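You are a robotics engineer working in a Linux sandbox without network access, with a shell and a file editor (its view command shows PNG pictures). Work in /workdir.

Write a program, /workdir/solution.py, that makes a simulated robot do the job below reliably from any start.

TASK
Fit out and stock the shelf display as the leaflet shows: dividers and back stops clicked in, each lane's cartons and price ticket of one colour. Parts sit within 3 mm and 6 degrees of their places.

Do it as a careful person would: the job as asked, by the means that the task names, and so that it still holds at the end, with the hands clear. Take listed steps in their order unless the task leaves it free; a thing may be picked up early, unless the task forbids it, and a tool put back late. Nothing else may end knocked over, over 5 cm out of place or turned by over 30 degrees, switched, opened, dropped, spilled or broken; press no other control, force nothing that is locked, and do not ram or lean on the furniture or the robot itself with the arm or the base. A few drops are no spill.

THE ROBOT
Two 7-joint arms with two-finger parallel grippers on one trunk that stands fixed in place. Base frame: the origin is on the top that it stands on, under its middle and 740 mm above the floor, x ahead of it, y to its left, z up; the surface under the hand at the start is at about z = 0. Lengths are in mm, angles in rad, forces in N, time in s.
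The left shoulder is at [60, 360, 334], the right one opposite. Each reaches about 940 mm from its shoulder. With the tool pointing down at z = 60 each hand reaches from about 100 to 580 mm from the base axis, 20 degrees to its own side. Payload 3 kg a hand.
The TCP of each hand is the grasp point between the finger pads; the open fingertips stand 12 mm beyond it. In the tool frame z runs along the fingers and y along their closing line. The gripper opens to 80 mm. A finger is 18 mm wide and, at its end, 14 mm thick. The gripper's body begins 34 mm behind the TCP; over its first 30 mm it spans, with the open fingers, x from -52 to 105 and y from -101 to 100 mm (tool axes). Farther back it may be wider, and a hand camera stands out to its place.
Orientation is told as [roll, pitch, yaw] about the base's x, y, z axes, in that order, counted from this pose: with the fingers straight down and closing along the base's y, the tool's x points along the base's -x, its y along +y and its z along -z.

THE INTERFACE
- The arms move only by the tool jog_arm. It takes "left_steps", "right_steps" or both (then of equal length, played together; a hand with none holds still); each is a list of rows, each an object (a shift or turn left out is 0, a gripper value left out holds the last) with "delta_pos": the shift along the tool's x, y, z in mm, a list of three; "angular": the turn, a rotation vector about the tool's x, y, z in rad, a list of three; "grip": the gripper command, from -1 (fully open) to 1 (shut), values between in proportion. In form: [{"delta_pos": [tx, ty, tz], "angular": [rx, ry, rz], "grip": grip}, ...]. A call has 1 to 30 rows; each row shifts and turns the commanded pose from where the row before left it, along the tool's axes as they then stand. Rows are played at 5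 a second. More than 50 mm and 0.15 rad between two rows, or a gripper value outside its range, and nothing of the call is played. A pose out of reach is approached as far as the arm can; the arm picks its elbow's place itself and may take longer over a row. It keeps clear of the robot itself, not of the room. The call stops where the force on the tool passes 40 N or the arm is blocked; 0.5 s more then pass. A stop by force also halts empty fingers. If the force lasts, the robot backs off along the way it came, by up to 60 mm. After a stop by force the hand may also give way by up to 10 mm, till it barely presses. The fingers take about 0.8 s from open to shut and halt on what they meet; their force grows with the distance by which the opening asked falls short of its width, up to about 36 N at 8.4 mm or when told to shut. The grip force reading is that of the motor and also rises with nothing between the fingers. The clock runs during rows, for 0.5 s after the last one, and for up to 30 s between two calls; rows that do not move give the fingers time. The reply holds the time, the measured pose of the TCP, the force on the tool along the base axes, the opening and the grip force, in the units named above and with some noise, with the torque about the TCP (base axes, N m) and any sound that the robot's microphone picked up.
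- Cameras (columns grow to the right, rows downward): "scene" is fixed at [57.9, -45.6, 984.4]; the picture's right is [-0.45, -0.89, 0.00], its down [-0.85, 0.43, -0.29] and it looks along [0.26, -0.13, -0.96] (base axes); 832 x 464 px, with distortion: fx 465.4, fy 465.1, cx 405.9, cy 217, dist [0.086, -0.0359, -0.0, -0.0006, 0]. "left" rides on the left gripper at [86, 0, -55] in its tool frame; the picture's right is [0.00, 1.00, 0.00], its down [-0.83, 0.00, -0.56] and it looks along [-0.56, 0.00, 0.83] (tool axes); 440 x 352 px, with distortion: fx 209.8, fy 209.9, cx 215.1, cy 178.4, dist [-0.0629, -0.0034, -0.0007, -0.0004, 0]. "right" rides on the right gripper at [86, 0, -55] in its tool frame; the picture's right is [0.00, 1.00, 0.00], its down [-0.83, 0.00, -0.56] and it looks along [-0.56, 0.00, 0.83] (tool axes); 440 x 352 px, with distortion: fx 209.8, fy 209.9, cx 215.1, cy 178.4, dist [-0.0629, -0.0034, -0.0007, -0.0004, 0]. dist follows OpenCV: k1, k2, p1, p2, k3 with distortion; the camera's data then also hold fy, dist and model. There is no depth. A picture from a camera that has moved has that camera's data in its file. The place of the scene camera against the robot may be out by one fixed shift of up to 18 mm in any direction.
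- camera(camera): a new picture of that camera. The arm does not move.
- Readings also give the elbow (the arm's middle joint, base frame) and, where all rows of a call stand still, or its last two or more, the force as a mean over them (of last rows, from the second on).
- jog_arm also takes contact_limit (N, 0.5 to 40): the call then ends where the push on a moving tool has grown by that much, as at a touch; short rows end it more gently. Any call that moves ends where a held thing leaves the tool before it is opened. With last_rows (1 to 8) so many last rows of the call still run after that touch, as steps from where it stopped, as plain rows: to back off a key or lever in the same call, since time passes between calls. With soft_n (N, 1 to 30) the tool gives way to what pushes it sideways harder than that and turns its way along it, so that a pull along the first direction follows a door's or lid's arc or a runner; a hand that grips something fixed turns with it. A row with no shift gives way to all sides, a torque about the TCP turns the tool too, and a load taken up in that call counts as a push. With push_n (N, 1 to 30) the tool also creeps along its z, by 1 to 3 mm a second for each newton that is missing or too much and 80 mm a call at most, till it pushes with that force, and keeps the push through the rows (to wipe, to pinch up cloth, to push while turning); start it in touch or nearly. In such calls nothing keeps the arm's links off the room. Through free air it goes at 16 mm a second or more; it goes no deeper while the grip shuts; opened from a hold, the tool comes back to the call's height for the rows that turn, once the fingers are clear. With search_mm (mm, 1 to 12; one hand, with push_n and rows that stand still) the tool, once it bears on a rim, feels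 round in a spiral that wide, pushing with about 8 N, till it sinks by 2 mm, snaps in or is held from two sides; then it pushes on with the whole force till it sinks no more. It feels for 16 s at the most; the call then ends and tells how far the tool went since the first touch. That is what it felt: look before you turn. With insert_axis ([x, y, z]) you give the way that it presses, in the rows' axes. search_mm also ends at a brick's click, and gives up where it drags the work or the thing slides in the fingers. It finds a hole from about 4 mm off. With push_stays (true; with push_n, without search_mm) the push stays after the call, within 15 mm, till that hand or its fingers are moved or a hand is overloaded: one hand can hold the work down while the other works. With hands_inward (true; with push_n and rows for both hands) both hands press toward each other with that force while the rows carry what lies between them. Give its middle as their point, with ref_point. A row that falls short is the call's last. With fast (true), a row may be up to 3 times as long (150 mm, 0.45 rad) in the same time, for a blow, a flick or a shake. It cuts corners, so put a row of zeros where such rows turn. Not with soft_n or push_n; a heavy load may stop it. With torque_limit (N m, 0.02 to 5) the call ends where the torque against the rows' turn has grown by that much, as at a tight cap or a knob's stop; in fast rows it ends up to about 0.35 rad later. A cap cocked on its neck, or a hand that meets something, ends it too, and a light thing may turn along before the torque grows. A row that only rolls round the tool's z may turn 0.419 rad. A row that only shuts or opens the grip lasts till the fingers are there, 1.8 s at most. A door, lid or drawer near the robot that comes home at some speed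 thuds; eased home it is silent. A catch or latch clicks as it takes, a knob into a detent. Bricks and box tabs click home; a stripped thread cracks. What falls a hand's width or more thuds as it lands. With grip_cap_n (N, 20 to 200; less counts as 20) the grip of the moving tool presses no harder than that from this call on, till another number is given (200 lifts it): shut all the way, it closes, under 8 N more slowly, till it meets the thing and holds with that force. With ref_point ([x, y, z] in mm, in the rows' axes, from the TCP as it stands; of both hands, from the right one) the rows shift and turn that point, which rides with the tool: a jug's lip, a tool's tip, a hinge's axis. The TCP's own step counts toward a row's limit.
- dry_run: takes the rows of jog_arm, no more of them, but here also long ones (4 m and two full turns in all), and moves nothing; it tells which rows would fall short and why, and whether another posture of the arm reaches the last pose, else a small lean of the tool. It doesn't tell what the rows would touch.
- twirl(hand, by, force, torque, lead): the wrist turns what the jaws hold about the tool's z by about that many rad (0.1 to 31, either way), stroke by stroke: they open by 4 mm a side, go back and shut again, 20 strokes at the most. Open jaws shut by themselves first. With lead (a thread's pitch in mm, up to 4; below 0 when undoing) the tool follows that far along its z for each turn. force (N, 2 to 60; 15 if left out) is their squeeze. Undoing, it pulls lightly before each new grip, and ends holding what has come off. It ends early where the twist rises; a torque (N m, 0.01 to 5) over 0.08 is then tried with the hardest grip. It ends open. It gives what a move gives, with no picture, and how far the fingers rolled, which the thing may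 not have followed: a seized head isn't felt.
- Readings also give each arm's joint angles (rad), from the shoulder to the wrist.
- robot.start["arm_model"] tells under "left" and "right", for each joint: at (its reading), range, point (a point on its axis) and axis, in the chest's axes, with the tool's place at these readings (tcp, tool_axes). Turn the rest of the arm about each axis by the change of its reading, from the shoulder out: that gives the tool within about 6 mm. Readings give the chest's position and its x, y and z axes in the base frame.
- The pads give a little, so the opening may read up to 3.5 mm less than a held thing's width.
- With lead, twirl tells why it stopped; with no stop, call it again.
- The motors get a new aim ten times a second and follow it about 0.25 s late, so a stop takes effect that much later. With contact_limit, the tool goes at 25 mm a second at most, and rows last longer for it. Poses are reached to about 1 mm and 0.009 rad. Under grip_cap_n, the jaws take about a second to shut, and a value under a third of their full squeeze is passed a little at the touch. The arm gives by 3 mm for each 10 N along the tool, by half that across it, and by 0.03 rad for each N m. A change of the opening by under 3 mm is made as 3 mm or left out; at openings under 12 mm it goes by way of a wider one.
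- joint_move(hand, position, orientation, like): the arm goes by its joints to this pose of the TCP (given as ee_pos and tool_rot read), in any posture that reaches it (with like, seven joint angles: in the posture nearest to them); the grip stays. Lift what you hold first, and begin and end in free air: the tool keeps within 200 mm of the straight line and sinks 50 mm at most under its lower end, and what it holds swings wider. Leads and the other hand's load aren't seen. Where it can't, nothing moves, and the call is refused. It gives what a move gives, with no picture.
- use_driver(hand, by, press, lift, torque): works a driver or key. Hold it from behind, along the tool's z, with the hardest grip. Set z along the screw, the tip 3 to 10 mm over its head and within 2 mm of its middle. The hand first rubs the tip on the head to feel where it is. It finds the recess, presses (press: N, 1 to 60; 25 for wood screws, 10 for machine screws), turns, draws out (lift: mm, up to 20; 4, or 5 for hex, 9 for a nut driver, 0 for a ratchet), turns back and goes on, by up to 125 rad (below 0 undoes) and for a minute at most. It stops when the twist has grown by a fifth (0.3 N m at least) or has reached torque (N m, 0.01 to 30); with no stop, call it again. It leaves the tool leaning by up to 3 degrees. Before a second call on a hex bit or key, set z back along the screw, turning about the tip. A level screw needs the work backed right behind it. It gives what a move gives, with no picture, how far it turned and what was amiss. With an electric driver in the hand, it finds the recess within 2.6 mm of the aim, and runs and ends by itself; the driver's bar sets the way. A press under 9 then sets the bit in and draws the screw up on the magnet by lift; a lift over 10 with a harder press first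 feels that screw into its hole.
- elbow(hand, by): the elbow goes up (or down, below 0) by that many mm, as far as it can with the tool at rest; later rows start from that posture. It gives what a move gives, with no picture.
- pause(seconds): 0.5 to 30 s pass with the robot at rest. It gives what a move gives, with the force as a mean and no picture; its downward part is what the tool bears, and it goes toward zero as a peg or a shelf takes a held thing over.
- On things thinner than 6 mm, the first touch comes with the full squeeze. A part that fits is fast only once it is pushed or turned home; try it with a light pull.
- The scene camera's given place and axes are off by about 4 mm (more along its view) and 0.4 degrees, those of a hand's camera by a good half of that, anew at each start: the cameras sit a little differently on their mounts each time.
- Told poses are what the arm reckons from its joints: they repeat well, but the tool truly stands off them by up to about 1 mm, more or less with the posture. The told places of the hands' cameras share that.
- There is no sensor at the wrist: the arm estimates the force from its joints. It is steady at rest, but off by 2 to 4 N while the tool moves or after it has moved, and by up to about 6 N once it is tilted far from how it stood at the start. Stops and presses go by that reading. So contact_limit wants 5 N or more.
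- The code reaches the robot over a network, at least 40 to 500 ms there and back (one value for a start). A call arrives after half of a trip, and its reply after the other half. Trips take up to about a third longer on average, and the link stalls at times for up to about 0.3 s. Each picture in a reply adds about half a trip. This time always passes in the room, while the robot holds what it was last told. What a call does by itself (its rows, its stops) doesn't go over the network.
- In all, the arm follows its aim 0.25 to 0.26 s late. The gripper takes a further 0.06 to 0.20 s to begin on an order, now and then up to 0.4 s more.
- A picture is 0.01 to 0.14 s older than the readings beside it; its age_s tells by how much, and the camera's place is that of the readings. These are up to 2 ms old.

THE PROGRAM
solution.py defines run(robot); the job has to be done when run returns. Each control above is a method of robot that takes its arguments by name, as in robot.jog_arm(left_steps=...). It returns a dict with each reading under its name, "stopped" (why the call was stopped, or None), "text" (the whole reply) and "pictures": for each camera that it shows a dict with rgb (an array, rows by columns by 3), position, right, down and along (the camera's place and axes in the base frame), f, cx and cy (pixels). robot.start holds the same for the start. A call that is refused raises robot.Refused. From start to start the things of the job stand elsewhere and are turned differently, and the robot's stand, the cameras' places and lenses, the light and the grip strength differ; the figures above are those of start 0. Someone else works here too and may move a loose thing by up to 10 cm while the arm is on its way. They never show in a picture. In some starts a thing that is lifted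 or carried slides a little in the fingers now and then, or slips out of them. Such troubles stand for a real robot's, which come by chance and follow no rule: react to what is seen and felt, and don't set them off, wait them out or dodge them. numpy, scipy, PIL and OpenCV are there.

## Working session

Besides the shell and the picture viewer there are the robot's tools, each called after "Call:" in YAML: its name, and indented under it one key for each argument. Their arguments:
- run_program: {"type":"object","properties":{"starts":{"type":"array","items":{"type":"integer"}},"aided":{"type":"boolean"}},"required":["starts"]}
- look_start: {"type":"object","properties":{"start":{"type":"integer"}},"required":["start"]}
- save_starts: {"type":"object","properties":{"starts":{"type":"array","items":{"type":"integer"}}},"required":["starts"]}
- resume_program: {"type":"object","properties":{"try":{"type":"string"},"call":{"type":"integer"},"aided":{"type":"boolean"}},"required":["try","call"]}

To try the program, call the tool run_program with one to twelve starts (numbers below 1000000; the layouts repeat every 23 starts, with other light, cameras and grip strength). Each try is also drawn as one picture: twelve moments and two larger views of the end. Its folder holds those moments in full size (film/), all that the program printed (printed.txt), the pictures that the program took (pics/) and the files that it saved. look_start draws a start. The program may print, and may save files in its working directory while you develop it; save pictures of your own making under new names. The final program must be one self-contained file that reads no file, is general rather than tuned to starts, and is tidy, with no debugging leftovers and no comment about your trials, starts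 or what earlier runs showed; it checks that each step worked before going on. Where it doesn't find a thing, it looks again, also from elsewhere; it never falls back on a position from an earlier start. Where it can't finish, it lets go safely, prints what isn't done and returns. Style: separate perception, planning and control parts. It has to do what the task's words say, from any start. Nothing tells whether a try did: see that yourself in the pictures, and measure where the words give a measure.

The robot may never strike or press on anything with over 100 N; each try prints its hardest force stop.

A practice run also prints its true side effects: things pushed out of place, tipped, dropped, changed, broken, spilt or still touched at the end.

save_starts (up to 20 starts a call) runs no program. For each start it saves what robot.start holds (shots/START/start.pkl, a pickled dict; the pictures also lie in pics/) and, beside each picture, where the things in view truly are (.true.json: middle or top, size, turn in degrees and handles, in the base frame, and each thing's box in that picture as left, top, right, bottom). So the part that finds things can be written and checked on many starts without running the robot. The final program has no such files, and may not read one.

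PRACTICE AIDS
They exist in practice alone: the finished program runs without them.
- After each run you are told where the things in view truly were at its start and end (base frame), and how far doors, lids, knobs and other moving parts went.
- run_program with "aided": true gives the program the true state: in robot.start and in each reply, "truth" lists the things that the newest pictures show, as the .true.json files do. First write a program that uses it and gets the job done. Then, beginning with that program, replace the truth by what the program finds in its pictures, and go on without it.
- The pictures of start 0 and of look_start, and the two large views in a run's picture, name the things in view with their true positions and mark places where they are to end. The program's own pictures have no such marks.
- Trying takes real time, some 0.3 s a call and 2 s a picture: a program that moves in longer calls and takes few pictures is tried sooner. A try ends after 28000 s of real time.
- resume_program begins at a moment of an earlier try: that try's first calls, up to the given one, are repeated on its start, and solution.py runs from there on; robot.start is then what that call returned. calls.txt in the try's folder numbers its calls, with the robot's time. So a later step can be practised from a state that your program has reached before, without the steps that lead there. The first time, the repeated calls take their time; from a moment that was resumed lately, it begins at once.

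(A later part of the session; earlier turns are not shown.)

```bash
cd /workdir; cat > dev/why.py <<'E'
def why(W,p,where=None,hands=HANDS,taking=True,top=12,grasps=None):
    s=Station(W,p,p.pose if where is None else where); rows=[]
    for g in grasps or GRASPS[p.kind]:
        T=s.where@g.tool
        if T[2,2]>-.45: continue
        pal=PALM.at(T); gaps=[pal.gap(b) for b in (s.room,W.things([p]),FOOT_ROOM)]
        fg=finger_boxes(g.width+(5 if taking else 3.2)).at(T).gap(s.fine)
        for h in hands:
            Q=postures(h,T,144); sp=s.spaces[h]
            if not len(Q): continue
            c=sp.clearance(Q,True); k=c.argmax(); q=Q[k]
            pl=sphere_places(h,q); outer=(sp.link>=2)&(sp.link<7)
            rm=(sp.obstacles.distance(pl[outer]).min(-1)-sp.radius[outer]).min()
            acc=min(gaps)>2 and s.allows(g,taking) and s.least_cost(h,g)<np.inf and s.access(h,g)
            rows.append((min(min(gaps)-2,fg+3,c[k]-8),f"{h[0]} w{g.width} tip{apply(g.tool,(0,0,12)).round(0)} z{g.tool[:3,2].round(1)} x{T[:2,0].round(1)} palm room/things/foot {np.round(gaps)} fing {fg:.1f} arm {c[k]:.0f} (room {rm:.0f}) q{q.round(1)} {acc and round(acc.cost,1)}"))
    for r in sorted(rows,key=lambda r:-r[0])[:top]: print('  %.0f'%r[0],r[1])
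def near(W,xy,kind): return min((p for p in W.parts if p.kind is kind),key=lambda p:np.linalg.norm(p.pose[:2,3]-xy))
def built(W,steps):
    done=[]
    for step in STEPS[:steps]:
        for seat in step:
            p=next(p for p in W.parts if p.kind is seat.kind and p.colour==seat.colour(W.lanes) and p not in done); p.pose=W.base@seat.pose; done.append(p)
    return W
E
cat > /tmp/m.py <<'E'
exec(open('/workdir/dev/load.py').read()+open('/workdir/dev/why.py').read())
for n,xy,k,st in ((6,(78,-534),CARTON,3),(19,(100,-503),CARTON,3),(12,(150,-445),CARTON,3),(11,(154,191),DIVIDER,0),(22,(169,-361),TICKET,5),(16,(230,-386),FENCE,2)):
    W=built(layout(n),st); p=near(W,xy,k); print(n,P(p.pose),W.right); why(W,p,top=5)
print(start(0)['arm_model']['right'])
E
python3 /tmp/m.py
```

```text
6 [  78.4 -533.1    0.    36.3    0. ] -692.0
  13 r w50 tip[ 0.  0. 60.] z[ 0.  0. -1.] x[ 0.6 -0.8] palm room/things/foot [30. 62. 15.] fing 35.0 arm 28 (room 28) q[-0.8  0.1 -0.9  2.9 -2.7 -0.2 -1.2] None
  13 r w50 tip[ 0.  0. 66.] z[ 0.  0. -1.] x[ 0.6 -0.8] palm room/things/foot [30. 66. 15.] fing 35.0 arm 21 (room 22) q[-0.7  0.1 -1.   2.9 -2.8 -0.2 -1. ] None
  -6 r w50 tip[ 0.  0. 60.] z[ 0.   0.5 -0.9] x[-0.5  0.7] palm room/things/foot [ 2. 51. 19.] fing 45.7 arm 2 (room 2) q[ 0.7  1.3 -1.3  3.   1.2  1.4 -1.2] False
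  -6 r w50 tip[ 0.  0. 60.] z[ 0.   0.5 -0.9] x[ 0.5 -0.7] palm room/things/foot [ 2. 51. 30.] fing 45.7 arm 2 (room 2) q[ 0.8  1.7 -1.3  2.9  1.4  1.8  1.9] False
  -6 r w50 tip[ 0.  0. 71.] z[ 0.   0.5 -0.9] x[-0.5  0.7] palm room/things/foot [ 2. 58. 28.] fing 45.7 arm 2 (room 2) q[ 0.8  1.6 -1.3  2.9  1.3  1.7 -1.2] False
19 [ 100.6 -503.1    0.   130.4    0. ] -696.0
  2 r w34 tip[ 0.  0. 62.] z[ 0.3  0.  -1. ] x[ 0.6 -0.7] palm room/things/foot [30. 30.  4.] fing 22.4 arm 22 (room 22) q[-0.1  0.5 -1.3  2.9 -2.3 -0.5 -1.3] None
  -8 r w34 tip[ 0.  0. 62.] z[ 0.7  0.  -0.7] x[-0.5  0.5] palm room/things/foot [15. 30. 27.] fing 24.7 arm 0 (room 0) q[-0.2  0.1 -0.9  3.  -0.1  0.9 -0.1] False
  -8 r w34 tip[ 0.  0. 62.] z[ 0.7  0.  -0.7] x[ 0.5 -0.5] palm room/things/foot [15. 30. 30.] fing 24.7 arm 0 (room 0) q[ 0.3  0.2 -1.3  3.   0.1  0.9 -3.4] False
  -13 r w34 tip[ 0.  0. 62.] z[ 0.3  0.  -1. ] x[-0.6  0.7] palm room/things/foot [ 30.  30. -11.] fing 22.4 arm 11 (room 16) q[-0.2  0.4 -1.2  2.8 -2.5 -0.5  2. ] False
  -13 r w50 tip[ 0.  0. 60.] z[ 0.  -0.9 -0.5] x[-0.4 -0.3] palm room/things/foot [-4. 46. -8.] fing 5.5 arm -5 (room -5) q[-2.5  0.2  0.5  2.9  0.4  1.  -3. ] False
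12 [ 148.8 -442.     0.   132.     0. ] -588.0
  -39 r w34 tip[ 0.  0. 62.] z[ 0.3  0.  -1. ] x[-0.6  0.7] palm room/things/foot [ 17.  30. -11.] fing 7.7 arm -31 (room -31) q[-1.7  0.4  1.2  2.9  2.4 -0.4 -2.1] False
  -39 r w34 tip[ 0.  0. 62.] z[ 0.3  0.  -1. ] x[ 0.6 -0.7] palm room/things/foot [ 17.  30. -20.] fing 7.7 arm -31 (room -31) q[ 0.3  0.5 -1.3  3.  -2.2 -0.5 -1.2] False
  -51 l w50 tip[ 0.  0. 71.] z[ 0.   0.5 -0.9] x[-0.6 -0.6] palm room/things/foot [ 30.  30. -49.] fing -31.4 arm -35 (room 132) q[ 1.   1.1  0.6  1.2 -0.1  0.6  2. ] False
  -51 r w50 tip[ 0.  0. 71.] z[ 0.   0.5 -0.9] x[-0.6 -0.6] palm room/things/foot [ 30.  30. -49.] fing -31.4 arm -22 (room 59) q[ 1.2  0.8 -1.4  3.  -2.3 -0.5  1.4] False
  -51 l w50 tip[ 0.  0. 71.] z[ 0.   0.5 -0.9] x[0.6 0.6] palm room/things/foot [ 30.  30. -49.] fing -31.4 arm -34 (room 138) q[ 0.8  1.4  1.   1.2 -0.7  0.8 -0.8] False
11 [153.7 190.7   8.  -71.2   0. ] -692.0
  -4 l w7 tip[ 0. 30. 31.] z[ 0.  -0.3 -1. ] x[-0.9 -0.3] palm room/things/foot [ 2. 19. -2.] fing 8.5 arm 55 (room 60) q[-0.4  0.7  1.3  2.9  2.  -0.5 -0.8] False
  -4 r w7 tip[ 0. 30. 31.] z[ 0.  -0.3 -1. ] x[-0.9 -0.3] palm room/things/foot [ 2. 19. -2.] fing 8.5 arm 43 (room 60) q[ 0.2  1.3  1.2  1.9 -1.1  1.1  1.6] False
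  -7 l w7 tip[ 0.  9. 31.] z[ 0.  -0.5 -0.9] x[0.8 0.3] palm room/things/foot [-5.  4. -4.] fing 8.5 arm 11 (room 11) q[-0.5  0.9  1.1  2.7  2.4 -0.5  1.7] False
  -7 r w7 tip[ 0.  9. 31.] z[ 0.  -0.5 -0.9] x[0.8 0.3] palm room/things/foot [-5.  4. -4.] fing 8.5 arm 32 (room 32) q[-2.4 -0.8 -2.6  1.9  0.   0.9 -2.3] False
  -7 l w7 tip[ 0.  9. 31.] z[ 0.  -0.5 -0.9] x[-0.8 -0.3] palm room/things/foot [-5.  9. -4.] fing 8.5 arm 11 (room 11) q[-0.5  0.9  1.1  2.7  2.4 -0.5 -1.5] False
22 [ 169.  -360.4    8.   -90.5    0. ] -592.0
  -7 l w48 tip[ 0.  0. 20.] z[ 0.  -0.8 -0.6] x[-0.6  0. ] palm room/things/foot [16.  8. -5.] fing 3.0 arm 27 (room 62) q[ 1.4  1.4 -0.5  0.7  1.4  1.7  0.9] False
  -7 r w48 tip[ 0.  0. 20.] z[ 0.  -0.8 -0.6] x[-0.6  0. ] palm room/things/foot [16.  8. -5.] fing 3.0 arm 39 (room 73) q[ 1.   0.5 -0.8  2.9  0.5  1.  -0.4] False
  -9 l w48 tip[ 0.  0. 16.] z[ 0.  -0.6 -0.8] x[ 0.8 -0. ] palm room/things/foot [ 1. -7.  1.] fing 1.4 arm 71 (room 103) q[-2.5 -1.6 -1.9  1.  -0.7  1.3 -1.7] False
  -15 l w48 tip[ 0.  0. 16.] z[ 0.  -0.5 -0.9] x[ 0.9 -0. ] palm room/things/foot [ 22.  14. -13.] fing 0.6 arm 51 (room 109) q[-2.5 -1.6 -1.8  1.1 -1.   1.3 -1.5] False
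  -15 r w48 tip[ 0.  0. 16.] z[ 0.  -0.5 -0.9] x[ 0.9 -0. ] palm room/things/foot [ 22.  14. -13.] fing 0.6 arm 70 (room 76) q[-0.3  0.6  0.4  2.7  2.8 -0.5  0.4] False
16 [ 231.3 -386.3    8.   -96.5    0. ] -592.0
  3 r w44 tip[ 0. -6. 31.] z[ 0.  0. -1.] x[ 1.  -0.1] palm room/things/foot [30.  5. 10.] fing 10.5 arm 60 (room 114) q[-0.2  0.2  0.3  2.9  2.6 -0.1  0.7] None
  3 l w44 tip[ 0.  6. 31.] z[ 0.  0. -1.] x[ 1.  -0.1] palm room/things/foot [30.  5. 22.] fing 10.5 arm 14 (room 111) q[ 0.7  1.5  1.3  1.  -1.4  1.4 -1.5] None
  3 r w44 tip[ 0.  6. 31.] z[ 0.  0. -1.] x[ 1.  -0.1] palm room/things/foot [30.  5. 22.] fing 10.5 arm 71 (room 105) q[-0.2  0.2  0.2  2.9  2.8 -0.1  0.4] None
  -3 l w44 tip[ 0. -6. 31.] z[ 0.  0. -1.] x[ 1.  -0.1] palm room/things/foot [30.  5. 10.] fing 10.5 arm 5 (room 114) q[ 0.8  1.4  1.1  1.1 -1.2  1.2 -1.5] False
  -4 l w44 tip[ 0.  0. 24.] z[ 0.  0. -1.] x[ 1.  -0.1] palm room/things/foot [30. -2. 16.] fing 7.0 arm 14 (room 106) q[ 0.8  1.5  1.2  1.  -1.3  1.3 -1.5] False
{'at': [-0.20665, -0.84736, -0.05131, 2.76966, -0.03944, 1.21981, -0.22619], 'range': [[-2.86234, 2.86234], [-1.72788, 1.72788], [-2.86234, 2.86234], [0.10472, 3.03687], [-2.86234, 2.86234], [-0.57596, 3.12414], [-3.64774, 2.07694]], 'point': [[60.0, -360.0, 0.0], [60.0, -360.0, 0.0], [-171.8, -311.4, 209.2], [-119.3, -326.7, 271.0], [258.9, -417.3, 216.0], [258.9, -417.3, 216.0], [344.6, -437.0, 108.9]], 'axis': [[0.0, 0.0, 1.0], [0.2051, 0.9787, 0.0], [-0.7336, 0.1537, 0.662], [0.2381, 0.9705, 0.0384], [0.9148, -0.2108, -0.3446], [0.225, 0.9744, 0.0014], [-0.0006, 0.0015, -1.0]], 'slides': [False, False, False, False, False, False, False], 'tcp': [344.5, -436.8, 8.9], 'tool_axes': [[-1.0, 0.0008, 0.0006], [0.0008, 1.0, 0.0015], [-0.0006, 0.0015, -1.0]]}
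```

```bash
cd /workdir; cat > /tmp/m.py <<'E'
exec(open('/workdir/dev/load.py').read())
s=start(12); a=s['pictures']['scene']['rgb']
g,V=viewsof((15,12),ncal=2)
V=sorted([v for v in V if v.hand=='right'],key=lambda v:v.eye[1])[:2]
print([v.eye for v in V])
im=np.vstack([cv2.resize(a,None,fx=1.3,fy=1.3)[:,:1056],np.hstack([cv2.resize(v.rgb[::-1,::-1],None,fx=1.2,fy=1.2) for v in V])])
cv2.imwrite('/tmp/v.png',im[:,:,::-1])
E
python3 /tmp/m.py; cat dev/p19.py | head -60
```

```text
[array([ 539.42, -398.53,  412.27]), array([ 251.39, -397.76,  411.47])]

import re,pickle
def run(robot):
    rig=Rig(robot); place=Workplace(); arms=Arms(rig,place); out=[]
    K={k.name:k for k in (DIVIDER,STOP,FENCE,CARTON,TICKET,HEADER)}
    place.__dict__.update(SAVED); place.parts=[Part(K[k],c,T) for k,c,T in SAVED['parts']]
    for h in HANDS: arms.rise(h,TALLEST+50)
    def dry(tag,hand,*Ts):
        r=robot.dry_run(**{hand+'_steps':rows_along([rig.aim[hand],*Ts])})
        out.append((tag,hand,[rig.aim[hand],*Ts],{h:rig.joints(h) for h in HANDS},{h:rig.opening(h) for h in HANDS},r['text']))
    def to(h,T,other=None):
        sp=arms.space(h,True); q,c=sp.rated_postures([T])
        if not len(q): print('no',h,T[:3,3]); return False
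        arms.go(sp,q[0]); return True
    # leaflet close-up
    TAG[0]='leaflet'; arms.park('right')
    c=apply(place.leaflet@LEAFLET_SHEET,(101,47,0)); n=(place.leaflet@LEAFLET_SHEET)[:3,2]; head=np.arctan2(-n[1],-n[0])
    for d in (200,230):
        for tilt in (.75,.6,.45):
            cam=camera_pose(c+d*(rot_z(head)@rot_y(-tilt)@Z),head,tilt); T=cam@inverse(rig.mount['left'])
            sp=arms.space('left'); q,cost=sp.rated_postures([T],margin=15)
            if len(q): arms.go(sp,q[0]); rig.look('left'); break
        if len(q): break
    arms.rise('left',260)
    # foot
    for yaw in (180,0,90,135):
        R=rot_z(np.radians(yaw))@TOOL_DOWN
        if not to('left',pose((330,-230,200),R)): continue
        for az in (0,25,50,80):
            for z in (15,35,70,110):
                u=rot_z(np.radians(az))@X; R2=rot_z(np.radians(az))@R; c=np.array([60,-360,z])
                dry(('foot',yaw,az,z),'left',pose(c+250*u+(0,0,200-z),R2),pose(c+250*u,R2),pose(c+60*u,R2))
    arms.park('left')
    for yaw in (180,0):
        for lean in (30,50):
            R=rot_y(np.radians(lean))@rot_z(np.radians(yaw))@TOOL_DOWN
            if not to('right',pose((380,-360,260),R)): continue
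            for az in (0,-40,40):
                for z in (35,70):
                    u=rot_z(np.radians(az))@X; R2=rot_z(np.radians(az))@R; c=np.array([60,-360,z])
                    dry(('own',yaw,lean,az,z),'right',pose(c+320*u+(0,0,260-z),R2),pose(c+320*u,R2),pose(c+60*u,R2))
    # hand to hand
    for gap in (80,20):
      for h in HANDS: rig.set_fingers(h,gap)
      for ya in (90,-90):
        arms.park('left')
        A=pose((380,-60,300),rot_x(.8)@rot_z(np.radians(ya))@TOOL_DOWN)
        if not to('right',A): continue
        for yb in (0,180,90,-90):
            R=rot_x(-.8)@rot_z(np.radians(yb))@TOOL_DOWN
            if not to('left',pose((380,140,400),R)): continue
            for lean in (.5,.8,1.2):
                R=rot_x(-lean)@rot_z(np.radians(yb))@TOOL_DOWN
                dry(('hands',gap,ya,yb,lean),'left',pose(A[:3,3]-200*R[:,2],R),pose(A[:3,3],R))
    pickle.dump(out,open('dry.pkl','wb'))
```

View /tmp/v.png

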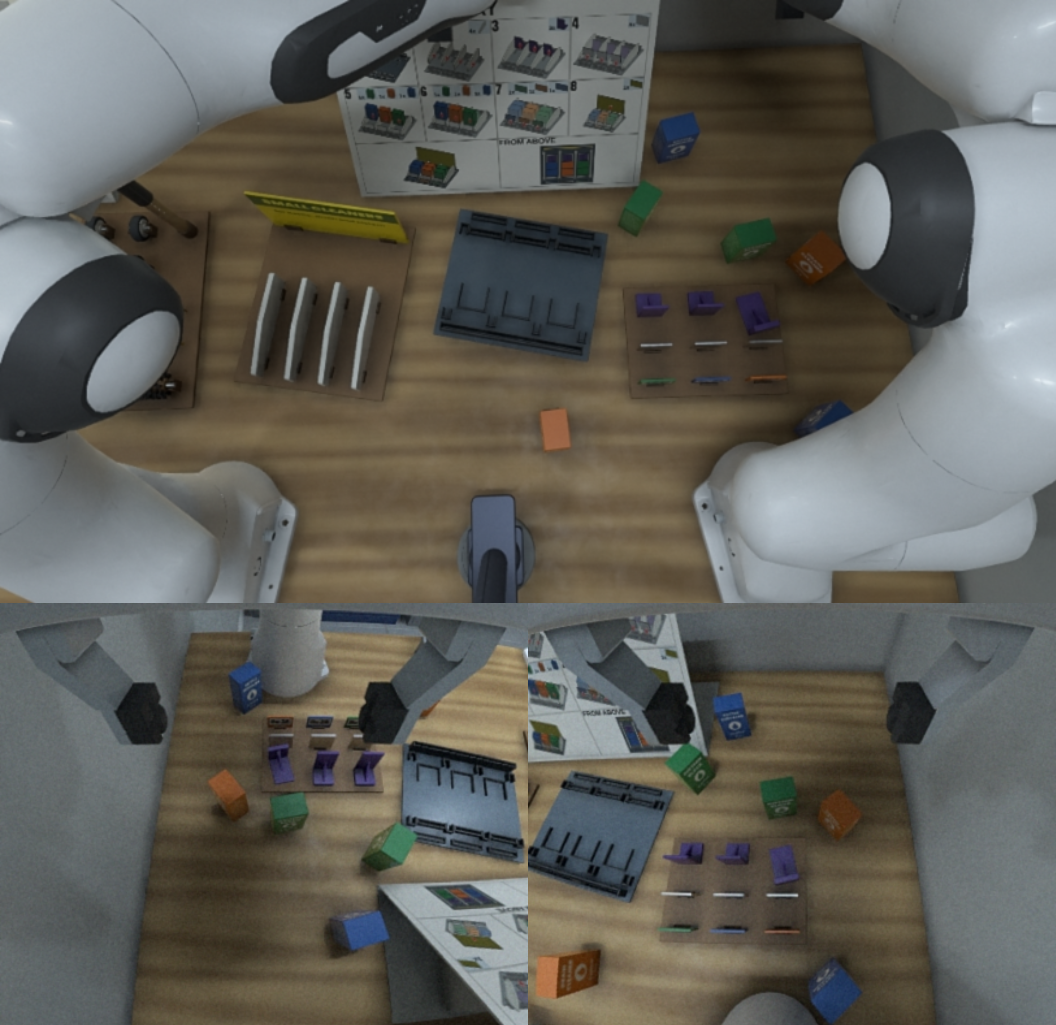

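```bash
cd /workdir; cat > /tmp/m.py <<'E'
exec(open('/workdir/dev/load.py').read())
for run in (17,18,19):
    L=log(run)
    for a,b in zip(L,L[1:]):
        if b[1]!='jog_arm': continue
        h='left' if 'left_steps' in b[2] else 'right'
        T0,T1=toolof(a[3],h),toolof(b[3],h); d=apart(T0,T1)
        if d[0]<90: continue
        q0=np.array(a[3][h+'_joint angles']); q1=np.array(b[3][h+'_joint angles']); q=q0
        for T in spaced([T0,T1],10): q,ok=follow(h,q,T)
        e=link_frames(h,q)[4][0]-link_frames(h,q1)[4][0]
        if np.linalg.norm(e)>6 or abs(q0[2])>.6: print(run,b[0],h,round(d[0]),q0.round(1),(q1-q).round(2),'elbow err %.0f'%np.linalg.norm(e))
print(L[5][3]['text'])
E
python3 /tmp/m.py
```

```text
17 32 left 134 [ 0.7  0.9  0.8  1.3 -0.6  1.2 -0.1] [ 0.01 -0.01 -0.02  0.    0.02 -0.01 -0.01] elbow err 3
17 38 left 150 [ 0.7  1.1  0.7  1.3 -0.7  1.  -0. ] [ 0.  0.  0.  0. -0. -0.  0.] elbow err 0
17 43 left 154 [ 0.6  0.3  0.6  2.  -0.2  0.9 -1.7] [-0.01  0.    0.01  0.   -0.01  0.    0.  ] elbow err 2
17 58 left 135 [ 0.7  0.9  0.9  1.4 -0.7  1.2  0.1] [ 0.01 -0.01 -0.02 -0.    0.02 -0.01 -0.01] elbow err 4
17 64 left 151 [ 0.7  1.1  0.7  1.4 -0.8  1.   0.1] [-0.  0.  0. -0. -0.  0.  0.] elbow err 1
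17 70 left 148 [ 0.6  0.1  0.6  2.4 -0.1  0.7 -1.8] [ 0.05 -0.01 -0.04  0.    0.04 -0.01 -0.03] elbow err 7
17 118 left 138 [ 0.4  0.6  1.1  1.7 -0.6  1.2 -1.5] [-0.01  0.01  0.01 -0.   -0.01  0.01  0.01] elbow err 2
17 125 left 146 [ 0.5  0.8  0.9  1.8 -0.8  1.  -1.4] [ 0.01 -0.01 -0.01  0.    0.01 -0.   -0.01] elbow err 2
18 48 left 159 [ 0.5  0.2  0.9  2.2 -0.2  1.1 -0. ] [ 0.01 -0.   -0.01 -0.    0.01 -0.   -0.  ] elbow err 2
18 59 left 168 [ 0.7  0.7  0.6  1.9 -0.6  1.   0.2] [ 0.02 -0.01 -0.02  0.    0.01 -0.   -0.  ] elbow err 2
18 66 left 135 [ 0.7  0.9  0.8  1.3 -0.6  1.2 -0.1] [ 0.01 -0.01 -0.02  0.    0.02 -0.01 -0.01] elbow err 3
18 72 left 150 [ 0.7  1.1  0.7  1.3 -0.7  1.  -0. ] [-0.  0.  0.  0. -0.  0.  0.] elbow err 0
18 77 left 149 [ 0.6  0.3  0.6  2.  -0.2  0.9 -1.7] [-0.01  0.    0.01  0.   -0.01  0.    0.  ] elbow err 1
18 96 left 135 [ 0.7  0.9  0.9  1.4 -0.7  1.2  0. ] [-0.  0.  0.  0. -0. -0.  0.] elbow err 1
18 102 left 151 [ 0.7  1.1  0.7  1.4 -0.8  1.   0.1] [ 0.  0. -0. -0.  0.  0. -0.] elbow err 1
18 134 left 154 [ 0.6  0.2  0.6  2.1 -0.1  0.9 -1.8] [ 0.02 -0.01 -0.02  0.    0.02 -0.   -0.01] elbow err 4
18 180 left 135 [ 0.7  0.9  0.7  1.3 -0.   1.2 -1.9] [-0.    0.    0.01 -0.   -0.01  0.    0.  ] elbow err 1
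18 186 left 150 [ 0.8  1.1  0.6  1.3 -0.1  1.  -1.9] [-0.    0.    0.01 -0.   -0.01  0.    0.  ] elbow err 1
18 222 left 133 [ 0.4  0.6  1.1  1.7 -0.6  1.2 -1.5] [-0.    0.    0.01 -0.   -0.01  0.    0.  ] elbow err 1
18 231 left 141 [ 0.5  0.8  0.9  1.8 -0.8  1.  -1.4] [ 0.01 -0.01 -0.01  0.    0.01 -0.01 -0.01] elbow err 3
18 240 left 150 [ 2.2  0.  -1.2  2.4  0.   0.7  1.1] [-0.04 -0.01  0.03  0.   -0.04 -0.02  0.03] elbow err 7
t: 19.4
left_ee_pos: [330.0, -230.2, 200.0]
left_tool_rot: [0.002, -0.002, 0.0]
left_force: [0.0, -1.4, -0.5]
left_torque: [0.22, -0.07, 0.18]
left_finger_gap: 80.1
left_gripper_force: 0.1
left_joint angles: [0.944, 0.456, 0.22, 1.803, -0.127, 0.899, 1.222]
left_elbow: [169.0, 178.0, 583.0]
right_ee_pos: [381.4, -360.0, 770.6]
right_tool_rot: [-0.005, -0.839, 0.003]
right_force: [3.3, -2.2, 0.0]
right_torque: [0.1, 0.49, 0.15]
right_finger_gap: 80.1
right_gripper_force: 0.0
right_joint angles: [-0.005, -0.899, 0.003, 1.998, 0.0, 1.203, -0.003]
right_elbow: [-136.1, -359.0, 595.0]
chest position: [-0.0, -0.0, 333.9]
chest axes: [[1.0, 0.0, 0.0], [0.0, 1.0, 0.0], [0.0, 0.0, 1.0]]
```

```bash
cd /workdir; cat > /tmp/m.py <<'E'
exec(open('/workdir/dev/load.py').read()+open('/workdir/dev/why.py').read())
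rng=np.random.default_rng(0)
def search(W,p,axis,width,lo,hi,hands=HANDS,n=150):
    s=Station(W,p,p.pose); lo,hi=np.array(lo,float),np.array(hi,float); side=np.cross(axis,Z)
    def val(x,flip,h):
        g=pinches(axis,width,side*x[0]+x[1]*Z,[x[2]])[flip]
        T=s.where@pose(turn=rot_z(np.radians(x[3])))@g.tool@pose(turn=rot_x(np.radians(x[4])))
        m=min(PALM.at(T).gap(s.fine)-2,finger_boxes(width+8).at(T).gap(s.fine)+3)
        Q=postures(h,T,100)
        if not len(Q): return -200,m,None
        c=s.spaces[h].clearance(Q,True); return min(m,c.max()-8),m,Q[c.argmax()]
    for h in hands:
      for flip in (0,1):
        xs=lo+(hi-lo)*rng.random((n//2,5)); best=max(((val(x,flip,h),x) for x in xs),key=lambda e:e[0][0])
        for k in range(n):
            x=np.clip(best[1]+(hi-lo)*rng.normal(size=5)*.12*(1-.8*k/n),lo,hi); v=val(x,flip,h)
            if v[0]>best[0][0]: best=(v,x)
        if best[0][0]>-30: print('  ',h,width,flip,'%.0f palm %.0f'%best[0][:2],best[1].round(0),best[0][2].round(1))
W=built(layout(12),3); p=near(W,(150,-445),CARTON)
for sk in (0,15,30):
    print('skew',sk)
    search(W,p,Y,34,(-17,55,-70,-sk,-sk/2),(17,72,70,sk,sk/2),['right'])
    search(W,p,X,50,(-9,55,-70,-sk,-sk/2),(9,72,70,sk,sk/2))
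print(22); W=built(layout(22),5); p=near(W,(169,-361),TICKET); search(W,p,X,48,(-5,16,-70,0,0),(5,24,70,0,0))
print(11); W=layout(11); p=near(W,(154,191),DIVIDER); search(W,p,X,7,(-60,25,-60,0,0),(60,36,60,0,0))
E
python3 /tmp/m.py
```

```text
skew 0
   right 34 0 -24 palm -23 [ -2.  69. -10.   0.   0.] [-1.9  0.3  1.4  3.   2.5 -0.4  1. ]
   right 34 1 -29 palm -19 [  7.  63. -38.   0.   0.] [ 1.4  1.7 -1.3  3.   1.4  2.1 -0.9]
skew 15
   right 34 0 -7 palm -7 [-17.  71. -16.  14.  -6.] [ 1.9 -0.3 -2.2  2.9  2.5 -0.5  0.8]
   right 34 1 0 palm 0 [  9.  65. -41.  13.   7.] [ 1.5  1.5 -1.3  3.   1.2  1.8 -0.9]
   left 50 0 -13 palm -13 [  9.  62.  70. -15.  -6.] [0.9 1.7 1.1 0.6 0.1 1.2 1.3]
   left 50 1 -14 palm -14 [  9.  69.  63. -15.   8.] [ 1.   1.5  0.6  0.6  0.5  1.2 -1.8]
   right 50 0 -13 palm -13 [  9.  72.  70. -15.  -8.] [ 1.   0.5 -0.9  2.8  0.1  1.2 -0.5]
   right 50 1 -14 palm -14 [  8.  66.  63. -15.   8.] [-2.4 -0.3  2.4  2.9 -0.2  1.1 -3.4]
skew 30
   right 34 0 19 palm 19 [-17.  62. -46.  26. -11.] [-1.2  0.1  0.7  3.  -0.4  0.9 -3. ]
   right 34 1 19 palm 19 [-17.  62. -52.  25.  14.] [ 1.1  0.6 -1.2  2.9  0.5  1.1 -0.5]
   left 50 0 -12 palm -12 [  9.  60.  70. -20.  -1.] [0.9 1.6 1.  0.7 0.2 1.2 1.3]
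   left 50 1 -24 palm -24 [ -7.  60.  64. -30.  -7.] [ 0.9  1.6  1.1  0.6  0.   1.2 -1.8]
   right 50 0 1 palm 1 [  9.  60.  66. -30. -15.] [ 1.2  1.  -1.1  2.7  0.7  1.4 -1. ]
   right 50 1 -1 palm -1 [  8.  71.  61. -30.  15.] [-0.   0.2 -0.3  2.8 -0.2  1.2 -3.4]
22
   left 48 0 1 palm 1 [ -5.  24. -38.   0.   0.] [ 0.7  1.5  1.1  1.  -0.6  1.3 -1.7]
   left 48 1 3 palm 3 [ -4.  24. -58.   0.   0.] [0.9 1.5 0.7 0.6 0.2 1.5 1.1]
   right 48 0 -11 palm -11 [ -1.  19. -32.   0.   0.] [ 0.3  0.6 -0.4  2.6 -2.8 -0.5 -0.4]
   right 48 1 3 palm 3 [  0.  23. -60.   0.   0.] [-1.7 -0.9  2.1  2.8  0.8  1.4 -0.7]
11
   left 7 0 -5 palm -5 [-37.  35.  -7.   0.   0.] [ 0.7  0.2 -0.2  2.8 -2.5 -0.2  0.2]
   left 7 1 8 palm 8 [-60.  35.  -9.   0.   0.] [-0.1  0.4  0.8  2.7  2.7 -0.3 -1.6]
   right 7 0 -5 palm -5 [-23.  30. -20.   0.   0.] [ 0.2  1.3  1.2  1.9 -1.   1.1 -1.6]
   right 7 1 7 palm 7 [-60.  34.  -9.   0.   0.] [ 0.3  1.2  1.1  1.9 -1.1  1.   1.6]
```

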